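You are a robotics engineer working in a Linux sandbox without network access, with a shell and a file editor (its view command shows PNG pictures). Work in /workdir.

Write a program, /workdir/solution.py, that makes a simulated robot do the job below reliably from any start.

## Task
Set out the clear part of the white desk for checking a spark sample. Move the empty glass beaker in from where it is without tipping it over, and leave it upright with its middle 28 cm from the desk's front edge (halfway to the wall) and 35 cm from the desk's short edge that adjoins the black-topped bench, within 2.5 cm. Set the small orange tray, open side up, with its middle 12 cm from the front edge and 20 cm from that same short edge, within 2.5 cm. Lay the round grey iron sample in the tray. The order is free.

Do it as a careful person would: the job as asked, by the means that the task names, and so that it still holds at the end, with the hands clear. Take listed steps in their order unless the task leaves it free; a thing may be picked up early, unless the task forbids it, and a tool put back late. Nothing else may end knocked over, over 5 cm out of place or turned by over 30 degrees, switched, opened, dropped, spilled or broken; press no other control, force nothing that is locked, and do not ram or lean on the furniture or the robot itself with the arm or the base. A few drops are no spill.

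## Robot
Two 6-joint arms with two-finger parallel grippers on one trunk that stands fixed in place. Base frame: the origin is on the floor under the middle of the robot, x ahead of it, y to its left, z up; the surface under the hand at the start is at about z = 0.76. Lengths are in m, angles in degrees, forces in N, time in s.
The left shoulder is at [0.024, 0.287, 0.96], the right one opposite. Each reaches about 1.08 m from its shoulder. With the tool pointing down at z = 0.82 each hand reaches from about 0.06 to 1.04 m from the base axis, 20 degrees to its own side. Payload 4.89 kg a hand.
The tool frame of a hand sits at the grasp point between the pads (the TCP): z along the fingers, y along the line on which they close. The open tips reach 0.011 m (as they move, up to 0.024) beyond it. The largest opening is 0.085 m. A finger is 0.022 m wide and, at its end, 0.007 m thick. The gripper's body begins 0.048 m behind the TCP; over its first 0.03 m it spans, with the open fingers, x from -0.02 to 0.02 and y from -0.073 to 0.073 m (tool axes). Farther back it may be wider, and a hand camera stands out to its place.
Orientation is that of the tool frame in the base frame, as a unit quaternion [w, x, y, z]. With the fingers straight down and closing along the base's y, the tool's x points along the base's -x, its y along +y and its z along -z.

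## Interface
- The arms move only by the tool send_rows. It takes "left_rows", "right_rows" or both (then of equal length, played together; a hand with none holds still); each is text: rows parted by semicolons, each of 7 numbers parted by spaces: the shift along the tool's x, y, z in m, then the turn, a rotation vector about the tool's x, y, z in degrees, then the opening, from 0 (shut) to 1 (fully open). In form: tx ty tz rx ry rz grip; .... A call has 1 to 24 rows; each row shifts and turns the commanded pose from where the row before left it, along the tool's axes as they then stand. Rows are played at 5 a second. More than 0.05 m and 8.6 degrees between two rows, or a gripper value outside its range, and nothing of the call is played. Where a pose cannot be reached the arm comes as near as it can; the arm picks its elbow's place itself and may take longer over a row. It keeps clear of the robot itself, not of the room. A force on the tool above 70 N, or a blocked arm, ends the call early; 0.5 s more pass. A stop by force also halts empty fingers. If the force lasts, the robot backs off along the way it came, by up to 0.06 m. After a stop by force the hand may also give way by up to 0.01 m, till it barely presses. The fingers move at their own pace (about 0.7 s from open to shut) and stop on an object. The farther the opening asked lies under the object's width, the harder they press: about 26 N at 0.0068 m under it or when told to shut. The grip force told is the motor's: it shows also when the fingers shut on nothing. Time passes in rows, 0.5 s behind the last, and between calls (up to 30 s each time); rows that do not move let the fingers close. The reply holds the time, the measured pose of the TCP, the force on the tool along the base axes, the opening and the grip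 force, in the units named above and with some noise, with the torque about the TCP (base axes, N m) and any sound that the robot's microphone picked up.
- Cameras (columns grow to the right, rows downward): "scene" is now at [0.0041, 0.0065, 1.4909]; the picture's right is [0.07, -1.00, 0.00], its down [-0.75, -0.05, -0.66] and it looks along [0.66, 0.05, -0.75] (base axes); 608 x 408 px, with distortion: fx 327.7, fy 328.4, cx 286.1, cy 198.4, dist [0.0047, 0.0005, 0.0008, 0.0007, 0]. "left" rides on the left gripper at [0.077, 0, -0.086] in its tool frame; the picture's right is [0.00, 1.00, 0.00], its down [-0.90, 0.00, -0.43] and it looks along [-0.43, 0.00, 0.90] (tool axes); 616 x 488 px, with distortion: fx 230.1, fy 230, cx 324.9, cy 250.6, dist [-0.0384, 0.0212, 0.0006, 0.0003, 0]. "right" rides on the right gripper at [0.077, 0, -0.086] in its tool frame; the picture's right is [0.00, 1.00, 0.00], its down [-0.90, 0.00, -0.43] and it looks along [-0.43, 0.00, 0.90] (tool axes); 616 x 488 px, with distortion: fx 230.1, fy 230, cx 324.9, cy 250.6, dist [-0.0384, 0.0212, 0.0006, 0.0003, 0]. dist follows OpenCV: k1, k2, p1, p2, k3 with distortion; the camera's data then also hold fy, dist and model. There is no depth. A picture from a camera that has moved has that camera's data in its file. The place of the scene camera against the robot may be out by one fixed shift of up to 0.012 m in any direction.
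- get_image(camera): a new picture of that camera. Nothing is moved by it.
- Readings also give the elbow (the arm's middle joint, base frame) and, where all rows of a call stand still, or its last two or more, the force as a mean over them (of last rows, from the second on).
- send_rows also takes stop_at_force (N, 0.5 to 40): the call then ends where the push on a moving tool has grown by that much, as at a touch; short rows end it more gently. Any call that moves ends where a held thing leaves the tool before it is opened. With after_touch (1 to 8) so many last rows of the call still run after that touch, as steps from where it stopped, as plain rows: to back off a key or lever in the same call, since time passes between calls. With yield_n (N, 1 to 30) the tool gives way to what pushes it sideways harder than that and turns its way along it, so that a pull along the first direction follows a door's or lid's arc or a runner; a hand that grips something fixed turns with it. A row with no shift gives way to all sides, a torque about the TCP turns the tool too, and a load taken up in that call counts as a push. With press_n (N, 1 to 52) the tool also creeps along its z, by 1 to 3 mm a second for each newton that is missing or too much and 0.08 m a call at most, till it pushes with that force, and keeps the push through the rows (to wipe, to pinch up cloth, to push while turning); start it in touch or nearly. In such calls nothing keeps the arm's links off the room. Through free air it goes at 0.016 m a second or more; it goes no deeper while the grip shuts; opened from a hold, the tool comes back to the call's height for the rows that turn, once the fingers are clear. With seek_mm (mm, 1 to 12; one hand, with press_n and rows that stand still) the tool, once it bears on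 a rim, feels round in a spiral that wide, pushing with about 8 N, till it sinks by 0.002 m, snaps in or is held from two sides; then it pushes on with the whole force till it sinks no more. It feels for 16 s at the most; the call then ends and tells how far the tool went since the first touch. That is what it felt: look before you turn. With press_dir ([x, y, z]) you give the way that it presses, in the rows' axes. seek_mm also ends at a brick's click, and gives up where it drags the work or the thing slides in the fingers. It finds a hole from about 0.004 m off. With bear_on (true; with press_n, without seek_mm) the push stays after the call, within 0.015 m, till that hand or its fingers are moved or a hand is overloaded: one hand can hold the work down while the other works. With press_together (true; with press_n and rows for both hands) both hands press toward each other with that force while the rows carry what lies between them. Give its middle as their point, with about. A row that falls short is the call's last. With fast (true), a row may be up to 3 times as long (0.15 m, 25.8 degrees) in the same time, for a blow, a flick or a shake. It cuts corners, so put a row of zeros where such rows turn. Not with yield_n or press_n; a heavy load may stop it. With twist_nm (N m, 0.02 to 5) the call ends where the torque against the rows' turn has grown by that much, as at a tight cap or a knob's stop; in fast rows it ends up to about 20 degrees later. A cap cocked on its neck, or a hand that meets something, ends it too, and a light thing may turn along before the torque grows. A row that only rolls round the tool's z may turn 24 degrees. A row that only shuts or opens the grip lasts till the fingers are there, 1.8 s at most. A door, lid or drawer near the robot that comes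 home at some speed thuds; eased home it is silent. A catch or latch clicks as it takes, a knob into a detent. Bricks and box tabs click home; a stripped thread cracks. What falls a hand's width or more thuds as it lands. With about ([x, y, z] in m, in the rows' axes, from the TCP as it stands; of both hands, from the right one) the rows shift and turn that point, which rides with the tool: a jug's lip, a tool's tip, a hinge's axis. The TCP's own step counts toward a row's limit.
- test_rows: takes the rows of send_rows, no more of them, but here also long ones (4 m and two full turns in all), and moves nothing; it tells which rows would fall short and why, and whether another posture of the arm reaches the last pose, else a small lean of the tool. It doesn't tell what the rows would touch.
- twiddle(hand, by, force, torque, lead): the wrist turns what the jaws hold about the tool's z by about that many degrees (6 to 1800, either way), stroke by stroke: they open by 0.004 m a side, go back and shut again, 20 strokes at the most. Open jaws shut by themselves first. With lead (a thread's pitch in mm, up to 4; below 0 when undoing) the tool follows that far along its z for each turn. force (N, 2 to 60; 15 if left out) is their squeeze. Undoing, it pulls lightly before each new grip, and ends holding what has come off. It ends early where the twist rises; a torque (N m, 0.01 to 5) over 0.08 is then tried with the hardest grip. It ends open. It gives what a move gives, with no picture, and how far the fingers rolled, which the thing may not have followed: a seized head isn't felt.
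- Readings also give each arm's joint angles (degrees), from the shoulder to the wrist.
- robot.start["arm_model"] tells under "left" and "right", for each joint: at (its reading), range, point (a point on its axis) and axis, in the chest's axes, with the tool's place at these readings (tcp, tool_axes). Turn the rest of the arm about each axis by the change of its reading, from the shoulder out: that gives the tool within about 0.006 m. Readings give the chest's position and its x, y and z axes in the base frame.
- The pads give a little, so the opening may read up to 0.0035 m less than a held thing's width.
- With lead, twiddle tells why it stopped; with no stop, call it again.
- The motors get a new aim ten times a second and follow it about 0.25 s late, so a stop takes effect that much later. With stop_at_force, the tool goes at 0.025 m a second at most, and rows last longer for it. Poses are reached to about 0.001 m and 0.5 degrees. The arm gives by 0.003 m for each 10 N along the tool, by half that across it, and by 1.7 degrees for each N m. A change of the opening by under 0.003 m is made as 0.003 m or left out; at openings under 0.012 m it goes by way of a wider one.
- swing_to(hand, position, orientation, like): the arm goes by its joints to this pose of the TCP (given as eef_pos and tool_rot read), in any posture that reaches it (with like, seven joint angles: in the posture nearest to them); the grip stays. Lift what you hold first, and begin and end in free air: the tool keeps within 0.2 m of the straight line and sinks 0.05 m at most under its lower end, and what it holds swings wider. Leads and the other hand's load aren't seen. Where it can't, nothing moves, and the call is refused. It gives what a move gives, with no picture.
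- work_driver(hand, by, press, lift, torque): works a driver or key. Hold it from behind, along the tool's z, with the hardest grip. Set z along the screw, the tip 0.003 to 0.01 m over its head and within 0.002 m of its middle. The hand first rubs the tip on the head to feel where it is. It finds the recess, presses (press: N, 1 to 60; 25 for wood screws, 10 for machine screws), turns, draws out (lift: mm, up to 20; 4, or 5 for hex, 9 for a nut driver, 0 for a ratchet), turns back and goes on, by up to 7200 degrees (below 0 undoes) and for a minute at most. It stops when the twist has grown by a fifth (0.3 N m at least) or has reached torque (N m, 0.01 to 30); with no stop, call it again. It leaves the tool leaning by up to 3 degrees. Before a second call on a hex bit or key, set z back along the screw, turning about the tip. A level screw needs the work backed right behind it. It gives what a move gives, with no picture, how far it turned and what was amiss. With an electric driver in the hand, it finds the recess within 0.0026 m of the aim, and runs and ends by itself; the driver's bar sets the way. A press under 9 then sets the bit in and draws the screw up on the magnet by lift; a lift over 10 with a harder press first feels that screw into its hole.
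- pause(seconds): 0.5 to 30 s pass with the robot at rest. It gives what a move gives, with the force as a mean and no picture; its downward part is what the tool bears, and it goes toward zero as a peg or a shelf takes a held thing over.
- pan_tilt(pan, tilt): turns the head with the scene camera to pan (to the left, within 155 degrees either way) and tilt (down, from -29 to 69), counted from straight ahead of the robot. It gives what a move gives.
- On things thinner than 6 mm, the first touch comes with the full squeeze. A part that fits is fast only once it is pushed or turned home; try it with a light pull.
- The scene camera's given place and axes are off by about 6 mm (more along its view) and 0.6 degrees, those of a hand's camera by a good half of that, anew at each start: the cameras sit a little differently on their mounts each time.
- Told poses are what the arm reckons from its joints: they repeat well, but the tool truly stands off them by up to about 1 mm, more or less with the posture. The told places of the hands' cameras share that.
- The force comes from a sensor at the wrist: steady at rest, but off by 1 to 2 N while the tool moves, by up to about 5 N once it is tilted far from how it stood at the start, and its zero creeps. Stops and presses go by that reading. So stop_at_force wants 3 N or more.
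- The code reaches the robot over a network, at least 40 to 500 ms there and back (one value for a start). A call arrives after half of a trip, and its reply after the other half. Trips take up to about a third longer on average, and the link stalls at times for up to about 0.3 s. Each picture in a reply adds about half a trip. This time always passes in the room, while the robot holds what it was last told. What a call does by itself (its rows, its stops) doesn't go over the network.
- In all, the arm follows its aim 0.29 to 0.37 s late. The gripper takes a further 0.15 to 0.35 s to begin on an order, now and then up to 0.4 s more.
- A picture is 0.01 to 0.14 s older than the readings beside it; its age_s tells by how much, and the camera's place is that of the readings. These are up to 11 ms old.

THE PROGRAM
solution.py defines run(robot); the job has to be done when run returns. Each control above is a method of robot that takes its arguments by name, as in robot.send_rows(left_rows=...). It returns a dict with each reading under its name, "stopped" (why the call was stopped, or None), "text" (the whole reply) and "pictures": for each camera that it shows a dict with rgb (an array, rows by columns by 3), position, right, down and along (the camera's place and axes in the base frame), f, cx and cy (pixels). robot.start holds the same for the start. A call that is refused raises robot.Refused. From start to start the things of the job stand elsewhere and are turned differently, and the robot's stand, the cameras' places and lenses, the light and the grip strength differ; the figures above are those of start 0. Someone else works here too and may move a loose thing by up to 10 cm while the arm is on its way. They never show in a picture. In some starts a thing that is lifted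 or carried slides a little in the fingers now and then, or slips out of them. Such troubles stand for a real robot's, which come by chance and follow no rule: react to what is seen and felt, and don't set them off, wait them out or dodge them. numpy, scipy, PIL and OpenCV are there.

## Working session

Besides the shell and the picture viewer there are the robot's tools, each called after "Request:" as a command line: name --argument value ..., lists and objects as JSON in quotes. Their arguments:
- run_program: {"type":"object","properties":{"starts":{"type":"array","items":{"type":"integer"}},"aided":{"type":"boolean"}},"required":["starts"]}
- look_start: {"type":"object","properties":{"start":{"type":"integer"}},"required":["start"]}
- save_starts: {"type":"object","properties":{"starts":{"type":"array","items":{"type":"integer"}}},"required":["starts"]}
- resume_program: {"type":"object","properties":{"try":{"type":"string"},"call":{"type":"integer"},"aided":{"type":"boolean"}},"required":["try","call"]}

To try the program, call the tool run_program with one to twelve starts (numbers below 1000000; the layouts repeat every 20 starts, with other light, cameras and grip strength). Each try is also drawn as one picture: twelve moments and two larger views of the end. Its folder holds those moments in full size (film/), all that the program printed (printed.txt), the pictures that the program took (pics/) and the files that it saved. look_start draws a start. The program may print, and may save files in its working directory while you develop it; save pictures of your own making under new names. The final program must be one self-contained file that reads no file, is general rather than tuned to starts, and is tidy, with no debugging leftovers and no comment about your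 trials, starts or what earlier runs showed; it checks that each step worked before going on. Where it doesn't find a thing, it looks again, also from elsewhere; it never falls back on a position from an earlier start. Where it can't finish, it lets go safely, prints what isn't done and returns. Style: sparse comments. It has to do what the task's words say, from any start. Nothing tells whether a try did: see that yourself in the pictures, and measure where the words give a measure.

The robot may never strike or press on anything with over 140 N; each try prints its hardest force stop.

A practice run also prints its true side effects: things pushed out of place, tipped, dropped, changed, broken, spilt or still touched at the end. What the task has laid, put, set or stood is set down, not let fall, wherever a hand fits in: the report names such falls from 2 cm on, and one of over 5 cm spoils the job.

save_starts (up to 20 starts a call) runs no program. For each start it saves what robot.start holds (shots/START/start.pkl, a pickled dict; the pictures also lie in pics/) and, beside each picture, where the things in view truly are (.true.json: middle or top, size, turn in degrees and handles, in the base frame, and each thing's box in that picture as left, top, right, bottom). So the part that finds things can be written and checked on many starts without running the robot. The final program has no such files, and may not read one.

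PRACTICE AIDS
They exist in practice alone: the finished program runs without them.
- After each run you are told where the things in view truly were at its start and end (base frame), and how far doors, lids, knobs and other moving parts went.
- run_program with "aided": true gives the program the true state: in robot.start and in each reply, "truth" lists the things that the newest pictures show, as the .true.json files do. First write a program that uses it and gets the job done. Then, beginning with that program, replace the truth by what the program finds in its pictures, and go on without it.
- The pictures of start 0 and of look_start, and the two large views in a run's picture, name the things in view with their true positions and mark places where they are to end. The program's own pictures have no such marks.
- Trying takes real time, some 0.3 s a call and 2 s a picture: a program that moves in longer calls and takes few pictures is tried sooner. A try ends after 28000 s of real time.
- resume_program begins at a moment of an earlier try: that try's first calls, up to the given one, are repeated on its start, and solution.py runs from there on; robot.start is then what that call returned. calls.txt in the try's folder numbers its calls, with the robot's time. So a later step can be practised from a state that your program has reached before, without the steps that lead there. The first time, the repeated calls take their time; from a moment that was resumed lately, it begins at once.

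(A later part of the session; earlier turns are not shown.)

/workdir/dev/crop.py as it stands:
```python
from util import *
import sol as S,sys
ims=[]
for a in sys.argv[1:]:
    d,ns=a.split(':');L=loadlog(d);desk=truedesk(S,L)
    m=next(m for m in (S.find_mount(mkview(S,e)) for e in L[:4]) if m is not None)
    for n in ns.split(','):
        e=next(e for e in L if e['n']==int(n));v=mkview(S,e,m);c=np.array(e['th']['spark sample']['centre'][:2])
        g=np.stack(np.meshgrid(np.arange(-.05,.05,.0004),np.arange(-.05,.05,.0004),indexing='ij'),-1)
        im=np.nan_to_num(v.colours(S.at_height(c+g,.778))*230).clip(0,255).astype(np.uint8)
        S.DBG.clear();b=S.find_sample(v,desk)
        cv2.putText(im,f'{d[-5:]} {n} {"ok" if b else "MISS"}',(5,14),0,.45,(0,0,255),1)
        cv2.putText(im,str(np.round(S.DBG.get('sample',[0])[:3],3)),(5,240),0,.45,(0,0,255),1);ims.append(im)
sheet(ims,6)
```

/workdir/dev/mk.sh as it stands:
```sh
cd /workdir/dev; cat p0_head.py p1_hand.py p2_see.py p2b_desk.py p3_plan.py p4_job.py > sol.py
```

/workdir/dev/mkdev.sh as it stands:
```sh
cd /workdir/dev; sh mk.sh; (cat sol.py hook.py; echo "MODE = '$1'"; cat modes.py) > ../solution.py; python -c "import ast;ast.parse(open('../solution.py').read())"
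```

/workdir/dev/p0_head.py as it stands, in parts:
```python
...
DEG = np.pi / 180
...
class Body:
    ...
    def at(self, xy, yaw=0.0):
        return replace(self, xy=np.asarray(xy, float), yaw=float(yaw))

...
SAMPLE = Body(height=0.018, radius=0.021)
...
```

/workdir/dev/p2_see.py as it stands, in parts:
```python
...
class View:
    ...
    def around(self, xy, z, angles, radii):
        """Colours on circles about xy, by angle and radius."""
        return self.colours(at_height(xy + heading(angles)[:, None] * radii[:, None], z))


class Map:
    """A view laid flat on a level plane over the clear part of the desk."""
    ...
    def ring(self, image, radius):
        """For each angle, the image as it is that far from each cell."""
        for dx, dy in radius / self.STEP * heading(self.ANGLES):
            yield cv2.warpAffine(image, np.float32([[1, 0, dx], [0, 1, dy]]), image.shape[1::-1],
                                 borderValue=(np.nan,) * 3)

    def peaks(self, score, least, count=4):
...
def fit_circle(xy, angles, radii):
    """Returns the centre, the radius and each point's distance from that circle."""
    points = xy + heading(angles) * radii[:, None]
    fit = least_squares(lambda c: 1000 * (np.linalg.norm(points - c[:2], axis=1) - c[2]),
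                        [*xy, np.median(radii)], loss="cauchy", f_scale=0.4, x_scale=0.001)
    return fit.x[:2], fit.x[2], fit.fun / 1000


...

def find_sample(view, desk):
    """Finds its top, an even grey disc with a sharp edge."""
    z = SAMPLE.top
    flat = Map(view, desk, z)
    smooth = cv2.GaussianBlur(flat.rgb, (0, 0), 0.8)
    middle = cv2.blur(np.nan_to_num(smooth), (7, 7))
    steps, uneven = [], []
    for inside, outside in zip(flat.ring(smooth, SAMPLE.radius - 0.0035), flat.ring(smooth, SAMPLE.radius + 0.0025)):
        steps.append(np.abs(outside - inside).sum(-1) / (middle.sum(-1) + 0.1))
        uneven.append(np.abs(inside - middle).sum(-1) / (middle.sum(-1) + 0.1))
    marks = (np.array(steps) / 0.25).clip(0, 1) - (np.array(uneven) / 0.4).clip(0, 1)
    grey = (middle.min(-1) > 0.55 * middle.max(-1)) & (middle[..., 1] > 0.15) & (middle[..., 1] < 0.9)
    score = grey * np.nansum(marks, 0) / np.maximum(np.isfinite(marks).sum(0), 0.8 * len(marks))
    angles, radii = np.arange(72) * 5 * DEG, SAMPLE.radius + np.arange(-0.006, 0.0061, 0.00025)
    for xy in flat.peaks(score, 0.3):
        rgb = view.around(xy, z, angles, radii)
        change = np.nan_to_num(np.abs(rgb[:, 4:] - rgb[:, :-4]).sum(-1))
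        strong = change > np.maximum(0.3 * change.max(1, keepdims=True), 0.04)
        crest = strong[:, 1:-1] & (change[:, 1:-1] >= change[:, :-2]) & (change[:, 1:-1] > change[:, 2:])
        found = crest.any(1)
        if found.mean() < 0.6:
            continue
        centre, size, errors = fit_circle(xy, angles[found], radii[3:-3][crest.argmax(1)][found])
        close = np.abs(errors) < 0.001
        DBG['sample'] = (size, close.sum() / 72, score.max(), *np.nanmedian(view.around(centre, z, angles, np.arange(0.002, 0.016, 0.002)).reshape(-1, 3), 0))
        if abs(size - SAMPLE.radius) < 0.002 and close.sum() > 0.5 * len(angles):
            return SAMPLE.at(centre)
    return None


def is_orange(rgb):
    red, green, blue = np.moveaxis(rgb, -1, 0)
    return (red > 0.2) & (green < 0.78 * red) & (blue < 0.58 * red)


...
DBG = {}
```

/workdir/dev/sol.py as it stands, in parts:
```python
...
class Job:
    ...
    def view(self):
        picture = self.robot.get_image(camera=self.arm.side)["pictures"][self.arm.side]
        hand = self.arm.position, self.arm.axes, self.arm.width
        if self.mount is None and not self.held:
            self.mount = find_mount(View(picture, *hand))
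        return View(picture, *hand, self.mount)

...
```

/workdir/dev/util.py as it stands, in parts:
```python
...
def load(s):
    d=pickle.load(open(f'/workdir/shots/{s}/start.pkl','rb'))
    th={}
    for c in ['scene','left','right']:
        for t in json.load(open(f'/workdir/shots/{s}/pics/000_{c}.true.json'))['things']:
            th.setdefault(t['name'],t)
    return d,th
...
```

View /tmp/z.png

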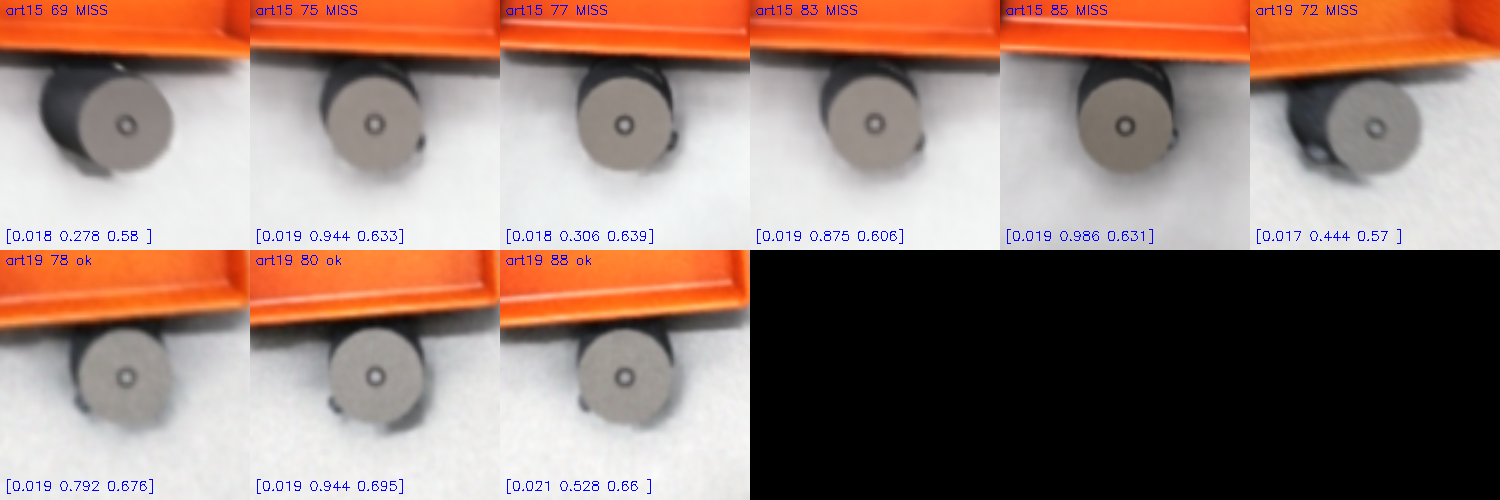

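```bash
cd /workdir/dev; cp p2_see.py p2_see.bak; python t_all.py '00[6-9]_*' '016_*' > /tmp/before.txt 2>&1; python - <<'E'
s=open('p2_see.py').read()
a=s.index('def find_sample');b=s.index('def is_orange')
new='''def find_sample(view, desk):
    """Finds its upper face, a grey disc with a sharp edge. It tapers, so the two faces differ in size."""
    z, least, most = SAMPLE.top, SAMPLE.radius - 0.0025, SAMPLE.radius
    flat = Map(view, desk, z)
    smooth = cv2.GaussianBlur(flat.rgb, (0, 0), 0.8)
    middle = cv2.blur(np.nan_to_num(smooth), (11, 11))
    steps, uneven = [], []
    for inside, outside in zip(flat.ring(smooth, least - 0.0025), flat.ring(smooth, most + 0.002)):
        steps.append(np.abs(outside - inside).sum(-1) / (middle.sum(-1) + 0.1))
        uneven.append(np.abs(inside - middle).sum(-1) / (middle.sum(-1) + 0.1))
    marks = (np.array(steps) / 0.25).clip(0, 1) - (np.array(uneven) / 0.4).clip(0, 1)
    grey = (middle.min(-1) > 0.55 * middle.max(-1)) & (middle[..., 1] > 0.15) & (middle[..., 1] < 0.9)
    score = grey * np.nansum(marks, 0) / np.maximum(np.isfinite(marks).sum(0), 0.8 * len(marks))
    angles, radii = np.arange(72) * 5 * DEG, np.arange(least - 0.006, most + 0.006, 0.00025)
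    for xy in flat.peaks(score, 0.3):
        rgb = view.around(xy, z, angles, radii)
        change = np.nan_to_num(np.abs(rgb[:, 4:] - rgb[:, :-4]).sum(-1))
        strong = change > np.maximum(0.3 * change.max(1, keepdims=True), 0.04)
        crest = strong[:, 1:-1] & (change[:, 1:-1] >= change[:, :-2]) & (change[:, 1:-1] > change[:, 2:])
        found = crest.any(1)
        if found.mean() < 0.6:
            continue
        centre, size, errors = fit_circle(xy, angles[found], radii[3:-3][crest.argmax(1)][found])
        close = np.abs(errors) < 0.001
        DBG['sample'] = (size, close.sum() / 72, score.max(), *np.nanmedian(view.around(centre, z, angles, np.arange(0.002, 0.016, 0.002)).reshape(-1, 3), 0))
        if least - 0.001 < size < most + 0.002 and close.sum() > 0.5 * len(angles):
            return SAMPLE.at(centre)
    return None


'''
open('p2_see.py','w').write(s[:a]+new+s[b:])
E
sh mk.sh; python crop.py 016_start15:69,75,77,83,85 016_start19:72,78,80,88; python t_all.py '00[6-9]_*' '016_*' > /tmp/after.txt 2>&1; echo BEFORE; sed -n '/^sample/,$p' /tmp/before.txt | head -50; echo AFTER; sed -n '/^sample/,$p' /tmp/after.txt | head -50
```

```text
Still running in the background as job /tmp/bash_jobs.1000/3fe3d754df33 (pid 3739).
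```

```bash
cat /tmp/bash_jobs.1000/3fe3d754df33/stdout /tmp/bash_jobs.1000/3fe3d754df33/stderr; nproc
```

```text
BEFORE
sample ok 465 err mean 1.5 max 6.8
   006_start0 40 FALSE 0.155 z0.906  [0.021 0.528 0.493 0.685 0.662 0.685]
   006_start0 45 FALSE 0.157 z0.823  [0.02  0.542 0.488 0.746 0.722 0.744]
   006_start1 57 miss 1.000 z0.786  [0.02  0.222 0.395]
   007_start4 56 miss 1.000 z0.786  [0.019 0.333 0.415]
   007_start7 49 miss 1.000 z0.786  [0.017 0.458 0.326]
   007_start9 49 miss 1.000 z0.785  [0.019 0.389 0.39 ]
   008_start12 54 miss 1.000 z0.786  [0.02  0.389 0.438]
   009_start21 56 miss 1.000 z0.786  [0.018 0.444 0.371]
   009_start22 38 FALSE 0.165 z0.823  [0.023 0.556 0.546 0.658 0.648 0.65 ]
   009_start24 51 miss 1.000 z0.786  [0.021 0.472 0.439]
   009_start29 55 miss 1.000 z0.786  [0.018 0.5   0.377]
   009_start35 17 FALSE 0.196 z0.823  [0.02  0.542 0.55  0.645 0.608 0.596]
   009_start38 55 miss 1.000 z0.786  [0.023 0.319 0.51 ]
   016_start15 69 miss 1.000 z0.966  [0.018 0.278 0.58 ]
   016_start15 75 miss 1.000 z0.965  [0.019 0.944 0.633]
   016_start15 77 miss 1.000 z0.906  [0.018 0.306 0.639]
   016_start15 83 miss 1.000 z0.964  [0.019 0.875 0.606]
   016_start15 85 miss 1.000 z0.905  [0.019 0.986 0.631]
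   016_start15 91 miss 1.000 z0.964  [0.019 0.806 0.655]
   016_start15 103 miss 1.000 z0.965  [0.017 0.458 0.617]
   016_start15 105 miss 1.000 z0.965  [0.018 0.347 0.669]
   016_start15 107 miss 1.000 z0.965  [0.017 0.444 0.605]
   016_start15 125 miss 1.000 z0.966  [0.018 0.389 0.646]
   016_start15 129 miss 1.000 z0.965  [0.019 0.306 0.556]
   016_start15 145 miss 1.000 z0.964  [0.017 0.444 0.615]
   016_start15 147 miss 1.000 z0.965  [0.018 0.306 0.653]
   016_start15 149 miss 1.000 z0.966  [0.017 0.444 0.576]
   016_start19 53 FALSE 0.008 z0.818  [0.021 0.972 0.828 0.484 0.511 0.564]
   016_start19 61 miss 1.000 z0.786  [0.017 0.667 0.38 ]
   016_start19 72 miss 1.000 z0.966  [0.017 0.444 0.57 ]
   016_start19 96 miss 1.000 z0.904  [0.023 0.208 0.715]
   016_start5 79 miss 1.000 z0.803 tray []
AFTER
sample ok 481 err mean 1.5 max 6.9
   006_start0 40 FALSE 0.155 z0.906  [0.021 0.528 0.499 0.686 0.663 0.685]
   006_start0 42 FALSE 0.155 z0.895  [0.021 0.556 0.519 0.697 0.673 0.696]
   006_start0 76 miss 1.000 z0.785  [0.016 0.556 0.498]
   006_start1 57 miss 1.000 z0.786  [0.017 0.403 0.438]
   007_start13 43 FALSE 0.019 z0.847 beaker [0.019 0.556 0.405 0.586 0.597 0.662]
   007_start17 56 miss 1.000 z0.786  [0.017 0.278 0.439]
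   007_start2 38 FALSE 0.015 z0.847 beaker [0.019 0.514 0.349 0.381 0.391 0.442]
   007_start7 49 miss 1.000 z0.786  [0.018 0.389 0.391]
   008_start11 18 FALSE 0.114 z0.823  [0.018 0.528 0.476 0.674 0.652 0.673]
   008_start11 54 miss 1.000 z0.786  [0.02  0.25  0.487]
   008_start14 57 FALSE 0.303 z0.905  [0.019 0.514 0.517 0.714 0.708 0.766]
   008_start6 58 miss 1.000 z0.786  [0.016 0.486 0.34 ]
   009_start20 17 FALSE 0.015 z0.903  [0.018 0.611 0.48  0.366 0.383 0.418]
   009_start21 56 miss 1.000 z0.786  [0.015 0.472 0.43 ]
   009_start24 51 miss 1.000 z0.786  [0.018 0.292 0.515]
   009_start27 57 miss 1.000 z0.786  [0.018 0.278 0.412]
   009_start38 55 miss 1.000 z0.786  [0.018 0.431 0.492]
   016_start13 47 FALSE 0.019 z0.847 beaker [0.019 0.583 0.356 0.571 0.581 0.647]
   016_start19 53 FALSE 0.008 z0.818  [0.021 0.972 0.848 0.484 0.511 0.564]
   016_start19 61 miss 1.000 z0.786  [0.016 0.486 0.427]
   016_start5 79 miss 1.000 z0.803 tray [0.016 0.472 0.377]
2
```

View /tmp/z.png

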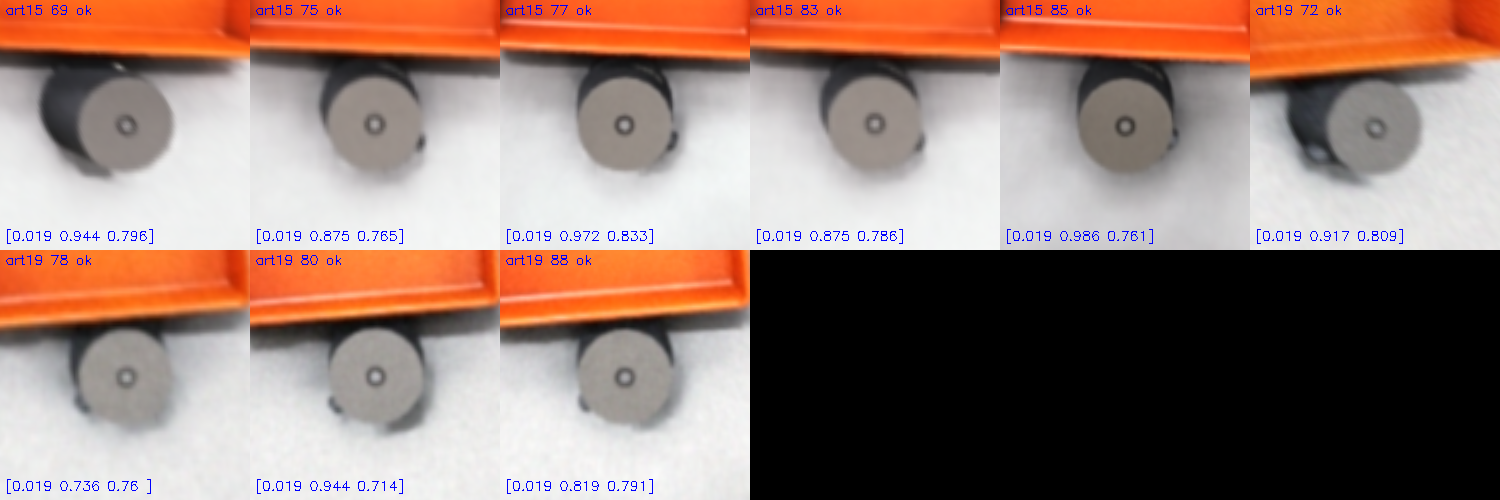

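```bash
cd /workdir/dev; python - <<'E'
import pickle,numpy as np
r=pickle.load(open('/tmp/all.pkl','rb'))
ok=[x for x in r if x[2]=='sample' and x[3]=='ok']
for lo,hi in((0.75,0.80),(0.80,.83),(.83,.88),(.88,.93),(.93,1.2)):
    f=np.array([x[7][1] for x in ok if lo<=x[5]<hi]);print(lo,hi,len(f),np.round(np.percentile(f,[0,2,5,10,25,50]),2))
for x in sorted(ok,key=lambda x:x[7][1]):
    if x[7][1]<.7 and x[5]>.8: print(x[0],x[1],'%.1fmm z%.3f'%(x[4]*1e3,x[5]),x[6] or '',np.round(x[7],3))
E
python crop.py 007_start13:43 007_start2:38 009_start20:17 016_start13:47 008_start11:18 008_start14:57
```

```text
0.75 0.8 26 [0.53 0.55 0.57 0.58 0.7  0.74]
0.8 0.83 58 [0.68 0.68 0.7  0.75 0.81 0.92]
0.83 0.88 11 [0.53 0.54 0.56 0.6  0.62 0.67]
0.88 0.93 120 [0.53 0.56 0.65 0.69 0.83 0.92]
0.93 1.2 266 [0.6  0.67 0.74 0.82 0.89 0.94]
006_start0 24 2.5mm z0.904  [0.021 0.528 0.734 0.391 0.4   0.442]
006_start0 50 1.3mm z0.847 beaker [0.021 0.528 0.394 0.478 0.493 0.549]
016_start2 51 3.7mm z0.906  [0.021 0.542 0.522 0.465 0.476 0.537]
006_start0 11 2.8mm z0.904  [0.021 0.556 0.72  0.389 0.398 0.44 ]
008_start6 13 2.5mm z0.903  [0.02  0.569 0.522 0.506 0.519 0.554]
007_start5 36 1.6mm z0.847 beaker [0.021 0.597 0.526 0.467 0.493 0.568]
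009_start22 4 2.7mm z0.964  [0.02  0.597 0.71  0.539 0.566 0.61 ]
016_start5 40 1.9mm z0.847 beaker [0.021 0.597 0.499 0.461 0.488 0.559]
007_start2 45 0.9mm z0.905  [0.021 0.611 0.54  0.483 0.495 0.562]
008_start14 11 1.6mm z0.965  [0.02  0.611 0.828 0.667 0.704 0.801]
008_start11 7 1.8mm z0.965  [0.021 0.625 0.595 0.533 0.548 0.595]
008_start14 37 3.2mm z0.966  [0.02  0.625 0.802 0.682 0.721 0.816]
009_start36 40 4.1mm z0.895  [0.02  0.625 0.538 0.686 0.72  0.799]
008_start14 18 1.9mm z0.966  [0.02  0.639 0.802 0.668 0.704 0.803]
016_start2 44 2.4mm z0.847 beaker [0.021 0.639 0.547 0.39  0.402 0.454]
009_start25 38 1.8mm z0.846 beaker [0.021 0.653 0.553 0.42  0.457 0.524]
009_start38 50 0.8mm z0.905  [0.022 0.653 0.669 0.433 0.452 0.494]
008_start14 9 2.7mm z0.965  [0.02  0.667 0.779 0.673 0.708 0.806]
009_start22 43 1.2mm z0.850 beaker [0.021 0.667 0.489 0.404 0.427 0.46 ]
009_start24 46 1.6mm z0.905  [0.021 0.667 0.724 0.549 0.589 0.672]
009_start38 46 0.8mm z0.966  [0.021 0.667 0.685 0.5   0.524 0.577]
016_start8 52 0.4mm z0.904  [0.021 0.667 0.664 0.456 0.481 0.521]
007_start17 44 1.1mm z0.847 beaker [0.021 0.681 0.628 0.418 0.426 0.458]
007_start3 16 0.7mm z0.823  [0.021 0.681 0.653 0.555 0.576 0.657]
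008_start12 37 1.8mm z0.823  [0.021 0.681 0.616 0.468 0.479 0.531]
008_start6 5 2.0mm z0.965  [0.02  0.681 0.829 0.577 0.582 0.612]
009_start23 18 0.5mm z0.823  [0.021 0.681 0.682 0.48  0.504 0.558]
016_start13 20 2.5mm z0.904  [0.021 0.681 0.495 0.566 0.578 0.65 ]
016_start2 13 1.8mm z0.905  [0.021 0.681 0.553 0.435 0.444 0.502]
008_start8 49 0.3mm z0.905  [0.021 0.694 0.68  0.458 0.483 0.525]
009_start25 45 0.4mm z0.906  [0.021 0.694 0.68  0.405 0.442 0.513]
009_start38 27 0.8mm z0.965  [0.021 0.694 0.684 0.488 0.512 0.561]
```

View /tmp/z.png

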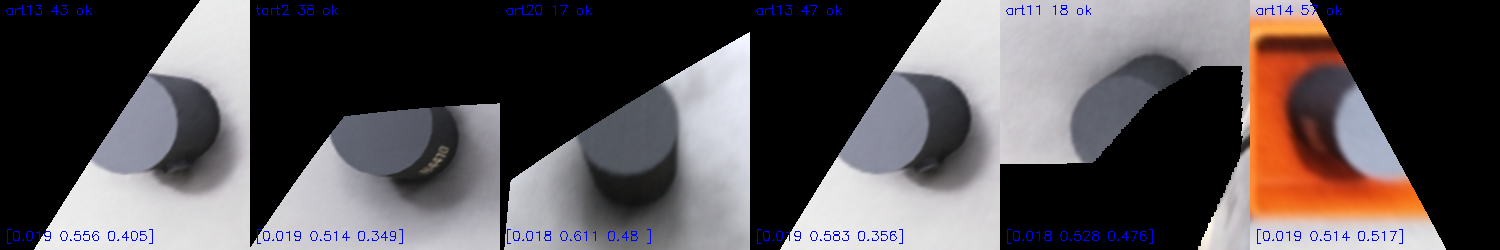

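```bash
cd /workdir/dev; python - <<'E'
import pickle,numpy as np
r=pickle.load(open('/tmp/all.pkl','rb'))
for x in sorted((x for x in r if x[2]=='sample' and x[3]!='miss'),key=lambda x:x[7][0]):
    if x[7][0]<.0202 and x[7][1]<.8: print(x[0],x[1],x[3],'%.1fmm z%.3f'%(x[4]*1e3,x[5]),x[6] or '',np.round(x[7],4)[:3])
E
```

```text
009_start20 17 FALSE 15.5mm z0.903  [0.0178 0.6111 0.4798]
008_start11 18 FALSE 113.6mm z0.823  [0.0179 0.5278 0.4761]
016_start13 47 FALSE 19.3mm z0.847 beaker [0.0189 0.5833 0.3555]
008_start14 57 FALSE 303.2mm z0.905  [0.0189 0.5139 0.5169]
016_start19 96 ok 0.3mm z0.904  [0.0189 0.7639 0.7596]
007_start13 43 FALSE 19.0mm z0.847 beaker [0.019  0.5556 0.4046]
007_start2 38 FALSE 15.5mm z0.847 beaker [0.019  0.5139 0.3488]
016_start19 78 ok 1.0mm z0.965  [0.0192 0.7361 0.7602]
008_start14 37 ok 3.2mm z0.966  [0.0199 0.625  0.8024]
009_start36 40 ok 4.1mm z0.895  [0.02   0.625  0.5379]
016_start2 5 ok 3.1mm z0.967  [0.0201 0.7778 0.8215]
008_start14 9 ok 2.7mm z0.965  [0.0201 0.6667 0.7786]
009_start20 5 ok 1.4mm z0.965  [0.0202 0.75   0.9379]
009_start38 31 ok 1.5mm z0.905  [0.0202 0.7222 0.8239]
```

```bash
cd /workdir/dev; python - <<'E'
s=open('p2_see.py').read()
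s=s.replace("""        if least - 0.001 < size < most + 0.002 and close.sum() > 0.5 * len(angles):
""","""        needed = 0.5 if size > (least + most) / 2 else 0.67
        if least - 0.001 < size < most + 0.002 and close.sum() > needed * len(angles):
""")
open('p2_see.py','w').write(s)
E
cat modes.py; sh mkdev.sh rim; tail -3 ../solution.py
```

```text
# ---- forced paths (development)
_grasps = grasps
if 'pinch' in MODE:
    def grasps(name): return [g for g in _grasps(name) if name != 'tray' or g.width < .01 and ('short' not in MODE or abs(g.offset[0]) > .04)]
if 'tilt' in MODE:
    def grasps(name): return [g for g in _grasps(name) if abs(g.tilt) > 20 * DEG and g.width > .01]
if 'aside' in MODE:
    _todo = ['sample_in', 'tray', 'beaker']
    def _nm(self, things):
        while _todo:
            k = _todo.pop(0)
            ms = self.sequence([('sample', None)] if k == 'sample_in' else [(k, self.free_spot(k, things))], things)
            print('NOTE forced', k, bool(ms))
            if ms: return ms[0]
        return _n(self, things)
    Planner.next_move = _nm
if 'back' in MODE:
    _sd = Job.set_down; _once = set()
    def _s(self):
        if self.held.name not in _once:
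            _once.add(self.held.name); raise Setback('forced put back')
        _sd(self)
    Job.set_down = _s
if 'high' in MODE:
    LIFTS = (0.12,)
if 'drop' in MODE:
    _send = Arm.send; _dropped = set()
    def _se(self, rows, **o):
        j = _JOB[0]
        if j.held and j.held.name not in _dropped and len(rows) > 7 and not o:
            _dropped.add(j.held.name); k = len(rows) // 2
            gs = [self.opening / FULL_OPEN] * (k - 2) + [j.held.grasp.opening / FULL_OPEN] * 4
            self.reading = self.robot.send_rows(right_rows=';'.join(' '.join('%.5f' % v for v in (*r, g)) for r, g in zip(rows, gs)))
            if 'regrip' in MODE: _send(self, [[0] * 6] * 3)
            return 'forced drop'
        return _send(self, rows, **o)
    Arm.send = _se
if 'rim' in MODE:
    _sd2 = Job.set_down; _did = []
    def _s2(self):
        if self.held.name == 'sample' and not _did:
            _did.append(1)
            rng = np.random.default_rng(int(self.robot.start['right_eef_pos'][0] * 1e4 + self.desk.corner[1] * 1e6))
            d = rng.uniform(-.009, .009); side = rng.integers(2)
            off = np.array([.036 + d, rng.uniform(-.03, .03)]) if side else np.array([rng.uniform(-.012, .012), -.056 - d])
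            print('NOTE rim drop', side, round(d * 1e3, 1), off.round(3))
            self.arm.move(self.arm.pose + (*off, 0, 0, 0), step=.011)
            self.arm.set_fingers(.075); self.trail = []
            raise Setback('forced drop on the rim')
        _sd2(self)
    Job.set_down = _s2
            raise Setback('forced drop on the rim')
        _sd2(self)
    Job.set_down = _s2
```

Request:
run_program --starts '[15,19,1,7,11,17]' --aided true

```text
start 15: the program ran to its end; ended at 132 s after 65 calls; force stops 0; side effects: none; picture: runs/017_start15/film.png
truly, at the start (base frame, m): lab beaker middle [0.525, -0.228, 0.807], turned -95.0 degrees; spectrometer desk top top [0.67, -0.01, 0.76], turned -90.0 degrees; small sample tray middle [0.63, -0.219, 0.772], turned -90.0 degrees; spark sample middle [0.598, -0.038, 0.769], turned 72.0 degrees; flat monitor middle [0.86, -0.65, 0.92], turned -93.0 degrees; keyboard middle [0.61, -0.59, 0.773], turned -87.0 degrees
truly, at the end (base frame, m): lab beaker middle [0.717, 0.0, 0.807], turned -100.0 degrees; spectrometer desk top top [0.67, -0.01, 0.76], turned -90.0 degrees; small sample tray middle [0.552, 0.145, 0.772], turned -97.0 degrees; spark sample middle [0.536, 0.114, 0.773], turned 44.0 degrees; bench cloth middle [0.463, 0.568, 0.901], its own corners [[0.35, 0.657, 0.901], [0.372, 0.461, 0.901], [0.569, 0.482, 0.901], [0.547, 0.678, 0.901]], 100% lying open; focus knob middle [0.51, 0.71, 0.948], turned to 0.0 degrees (shut 0.0, open 270.0); metallurgical microscope power switch middle [0.435, 0.75, 0.941], turned to -0.0 degrees (shut 0.0, open 24.0); metallurgical microscope photo button middle [0.435, 0.798, 0.946], slid to -0.0 (shut 0.0, open 0.004);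 microscope lamp knob middle [0.429, 0.86, 0.94], turned to 0.0 degrees (shut 0.0, open 120.0)
truly, parts that move: focus knob turns from 0 (shut) to 270 (open) degrees: 0 at the start, 0 to 0 on the way, 0 at the end; metallurgical microscope power switch turns from 0 (shut) to 24 (open) degrees: -0 at the start, -0 to -0 on the way, -0 at the end; metallurgical microscope photo button slides from 0 (shut) to 4 (open) mm: -0 at the start, -0 to -0 on the way, -0 at the end; microscope lamp knob turns from 0 (shut) to 120 (open) degrees: 0 at the start, 0 to 0 on the way, 0 at the end
NOTE rim drop 0 -8.5 [-0.    -0.048]
Trying again: forced drop on the rim.
Done: beaker and tray stand at their places and the sample lies in the tray.

start 19: the program ran to its end; ended at 202 s after 89 calls; force stops 0; side effects: none; picture: runs/017_start19/film.png
truly, at the start (base frame, m): lab beaker middle [0.624, -0.219, 0.807], turned 33.0 degrees; spectrometer desk top top [0.72, -0.01, 0.76], turned -90.0 degrees; small sample tray middle [0.787, -0.213, 0.772], turned -90.0 degrees; spark sample middle [0.6, -0.108, 0.769], turned -24.0 degrees; keyboard middle [0.66, -0.59, 0.773], turned -87.0 degrees; bench cloth middle [0.513, 0.568, 0.901], its own corners [[0.4, 0.657, 0.901], [0.422, 0.461, 0.901], [0.619, 0.482, 0.901], [0.597, 0.678, 0.901]], 100% lying open; flat monitor middle [0.91, -0.65, 0.92], turned -93.0 degrees
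truly, at the end (base frame, m): lab beaker middle [0.773, -0.001, 0.807], turned 37.0 degrees; spectrometer desk top top [0.72, -0.01, 0.76], turned -90.0 degrees; small sample tray middle [0.614, 0.153, 0.772], turned -89.0 degrees; spark sample middle [0.616, 0.153, 0.773], turned 45.0 degrees; bench cloth middle [0.513, 0.568, 0.901], its own corners [[0.4, 0.657, 0.901], [0.422, 0.461, 0.901], [0.619, 0.482, 0.901], [0.597, 0.678, 0.901]], 100% lying open; metallurgical microscope power switch middle [0.485, 0.75, 0.941], turned to -0.0 degrees (shut 0.0, open 24.0); metallurgical microscope photo button middle [0.485, 0.798, 0.946], slid to -0.0 (shut 0.0, open 0.004)
truly, parts that move: metallurgical microscope power switch turns from 0 (shut) to 24 (open) degrees: -0 at the start, -0 to -0 on the way, -0 at the end; metallurgical microscope photo button slides from 0 (shut) to 4 (open) mm: -0 at the start, -0 to -0 on the way, -0 at the end
NOTE rim drop 0 4.3 [-0.003 -0.06 ]
Trying again: forced drop on the rim.
Done: beaker and tray stand at their places and the sample lies in the tray.

start 1: the program ran to its end; ended at 145 s after 76 calls; force stops 0; side effects: none; picture: runs/017_start1/film.png
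truly, at the start (base frame, m): lab beaker middle [0.566, -0.256, 0.807], turned 15.0 degrees; spectrometer desk top top [0.72, -0.01, 0.76], turned -90.0 degrees; small sample tray middle [0.816, -0.131, 0.772], turned -90.0 degrees; spark sample middle [0.53, -0.17, 0.769], turned -176.0 degrees; bench cloth middle [0.513, 0.568, 0.901], its own corners [[0.4, 0.657, 0.901], [0.422, 0.461, 0.901], [0.619, 0.482, 0.901], [0.597, 0.678, 0.901]], 100% lying open; keyboard middle [0.66, -0.59, 0.773], turned -87.0 degrees
truly, at the end (base frame, m): lab beaker middle [0.767, 0.0, 0.807], turned 16.0 degrees; spectrometer desk top top [0.72, -0.01, 0.76], turned -90.0 degrees; small sample tray middle [0.61, 0.136, 0.772], turned -91.0 degrees; spark sample middle [0.614, 0.122, 0.773], turned -172.0 degrees; bench cloth middle [0.513, 0.568, 0.901], its own corners [[0.4, 0.657, 0.901], [0.422, 0.461, 0.901], [0.619, 0.482, 0.901], [0.597, 0.678, 0.901]], 100% lying open; metallurgical microscope power switch middle [0.485, 0.75, 0.941], turned to -0.0 degrees (shut 0.0, open 24.0); metallurgical microscope photo button middle [0.485, 0.798, 0.946], slid to -0.0 (shut 0.0, open 0.004)
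truly, parts that move: focus knob turns from 0 (shut) to 270 (open) degrees: 0 at the start, 0 to 0 on the way, 0 at the end; metallurgical microscope power switch turns from 0 (shut) to 24 (open) degrees: -0 at the start, -0 to -0 on the way, -0 at the end; metallurgical microscope photo button slides from 0 (shut) to 4 (open) mm: -0 at the start, -0 to -0 on the way, -0 at the end
NOTE rim drop 0 -8.5 [-0.    -0.048]
Trying again: forced drop on the rim.
Done: beaker and tray stand at their places and the sample lies in the tray.

start 7: the program ran to its end; ended at 378 s after 166 calls; force stops 0; side effects: none; picture: runs/017_start7/film.png
truly, at the start (base frame, m): lab beaker middle [0.746, -0.214, 0.807], turned -106.0 degrees; spectrometer desk top top [0.67, -0.06, 0.76], turned -90.0 degrees; small sample tray middle [0.848, -0.252, 0.772], turned -90.0 degrees; spark sample middle [0.54, -0.167, 0.769], turned -59.0 degrees; flat monitor middle [0.86, -0.7, 0.92], turned -93.0 degrees; keyboard middle [0.61, -0.64, 0.773], turned -87.0 degrees; bench cloth middle [0.463, 0.518, 0.901], its own corners [[0.35, 0.607, 0.901], [0.372, 0.411, 0.901], [0.569, 0.432, 0.901], [0.547, 0.628, 0.901]], 100% lying open
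truly, at the end (base frame, m): lab beaker middle [0.72, -0.053, 0.807], turned -106.0 degrees; spectrometer desk top top [0.67, -0.06, 0.76], turned -90.0 degrees; small sample tray middle [0.558, 0.101, 0.772], turned -87.0 degrees; spark sample middle [0.627, 0.108, 0.78], turned -87.0 degrees; bench cloth middle [0.463, 0.518, 0.901], its own corners [[0.35, 0.607, 0.901], [0.372, 0.411, 0.901], [0.569, 0.432, 0.901], [0.547, 0.628, 0.901]], 100% lying open; focus knob middle [0.51, 0.66, 0.948], turned to 0.0 degrees (shut 0.0, open 270.0); metallurgical microscope power switch middle [0.435, 0.7, 0.941], turned to -0.0 degrees (shut 0.0, open 24.0); metallurgical microscope photo button middle [0.435, 0.748, 0.946], slid to -0.0 (shut 0.0, open 0.004); keyboard middle [0.61, -0.64, 0.773], turned -87.0 degrees
truly, parts that move: dishes drawer slides from 0 (shut) to 440 (open) mm: 0 at the start, 0 to 0 on the way, 0 at the end; focus knob turns from 0 (shut) to 270 (open) degrees: 0 at the start, 0 to 0 on the way, 0 at the end; metallurgical microscope power switch turns from 0 (shut) to 24 (open) degrees: -0 at the start, -0 to -0 on the way, -0 at the end; metallurgical microscope photo button slides from 0 (shut) to 4 (open) mm: -0 at the start, -0 to -0 on the way, -0 at the end
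Trying again: stopped in row 19 (right hand): the held thing left the tool; the commanded pose is now the meas
Trying again: the tray is not where it was.
Trying again: stopped in row 15 (right hand): the held thing left the tool; the commanded pose is now the meas
NOTE rim drop 1 1.7 [0.038 0.011]
Trying again: forced drop on the rim.
Trying again: could not find the sample.
Trying again: could not find the sample.
Trying again: could not find the sample.
Not finished (could not find the sample): the sample is not in the tray.

start 11: the program ran to its end; ended at 207 s after 100 calls; force stops 0; side effects: none; picture: runs/017_start11/film.png
truly, at the start (base frame, m): lab beaker middle [0.673, -0.073, 0.807], turned -11.0 degrees; spectrometer desk top top [0.72, -0.01, 0.76], turned -90.0 degrees; small sample tray middle [0.539, -0.2, 0.772], turned -90.0 degrees; spark sample middle [0.709, -0.174, 0.769], turned 57.0 degrees; bench cloth middle [0.513, 0.568, 0.901], its own corners [[0.4, 0.657, 0.901], [0.421, 0.461, 0.901], [0.619, 0.482, 0.901], [0.597, 0.678, 0.901]], 100% lying open; keyboard middle [0.66, -0.59, 0.773], turned -87.0 degrees
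truly, at the end (base frame, m): lab beaker middle [0.771, 0.001, 0.807], turned -11.0 degrees; spectrometer desk top top [0.72, -0.01, 0.76], turned -90.0 degrees; small sample tray middle [0.612, 0.151, 0.772], turned -89.0 degrees; spark sample middle [0.616, 0.142, 0.773], turned 89.0 degrees; bench cloth middle [0.513, 0.568, 0.901], its own corners [[0.4, 0.657, 0.901], [0.421, 0.461, 0.901], [0.619, 0.482, 0.901], [0.597, 0.678, 0.901]], 100% lying open; metallurgical microscope power switch middle [0.485, 0.75, 0.941], turned to -0.0 degrees (shut 0.0, open 24.0); metallurgical microscope photo button middle [0.484, 0.798, 0.946], slid to -0.0 (shut 0.0, open 0.004)
truly, parts that move: focus knob turns from 0 (shut) to 270 (open) degrees: 0 at the start, 0 to 0 on the way, 0 at the end; metallurgical microscope power switch turns from 0 (shut) to 24 (open) degrees: -0 at the start, -0 to -0 on the way, -0 at the end; metallurgical microscope photo button slides from 0 (shut) to 4 (open) mm: -0 at the start, -0 to -0 on the way, -0 at the end; microscope lamp knob turns from 0 (shut) to 120 (open) degrees: 0 at the start, 0 to 0 on the way, 0 at the end
Trying again: the sample is not where it was.
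Trying again: the sample is not seen under the hand.
NOTE rim drop 0 -5.7 [-0.008 -0.05 ]
Trying again: forced drop on the rim.
Done: beaker and tray stand at their places and the sample lies in the tray.

start 17: the program ran to its end; ended at 210 s after 110 calls; force stops 0; side effects: none; picture: runs/017_start17/film.png
truly, at the start (base frame, m): lab beaker middle [0.834, -0.309, 0.807], turned 74.0 degrees; spectrometer desk top top [0.77, -0.06, 0.76], turned -90.0 degrees; small sample tray middle [0.798, -0.174, 0.772], turned -90.0 degrees; spark sample middle [0.7, -0.075, 0.769], turned -163.0 degrees; bench cloth middle [0.563, 0.518, 0.901], its own corners [[0.45, 0.607, 0.901], [0.472, 0.411, 0.901], [0.669, 0.432, 0.901], [0.647, 0.628, 0.901]], 100% lying open; keyboard middle [0.71, -0.64, 0.773], turned -87.0 degrees
truly, at the end (base frame, m): lab beaker middle [0.818, -0.051, 0.807], turned 74.0 degrees; spectrometer desk top top [0.77, -0.06, 0.76], turned -90.0 degrees; small sample tray middle [0.652, 0.098, 0.772], turned -92.0 degrees; spark sample middle [0.642, 0.09, 0.773], turned -9.0 degrees; bench cloth middle [0.563, 0.518, 0.901], its own corners [[0.45, 0.607, 0.901], [0.472, 0.411, 0.901], [0.669, 0.432, 0.901], [0.647, 0.628, 0.901]], 100% lying open
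Trying again: stopped in row 12 (right hand): the held thing left the tool; the commanded pose is now the meas
Trying again: stopped in row 4 (right hand): the held thing left the tool; the commanded pose is now the measu
NOTE rim drop 1 -5.7 [ 0.03  -0.008]
Trying again: forced drop on the rim.
Done: beaker and tray stand at their places and the sample lies in the tray.
```

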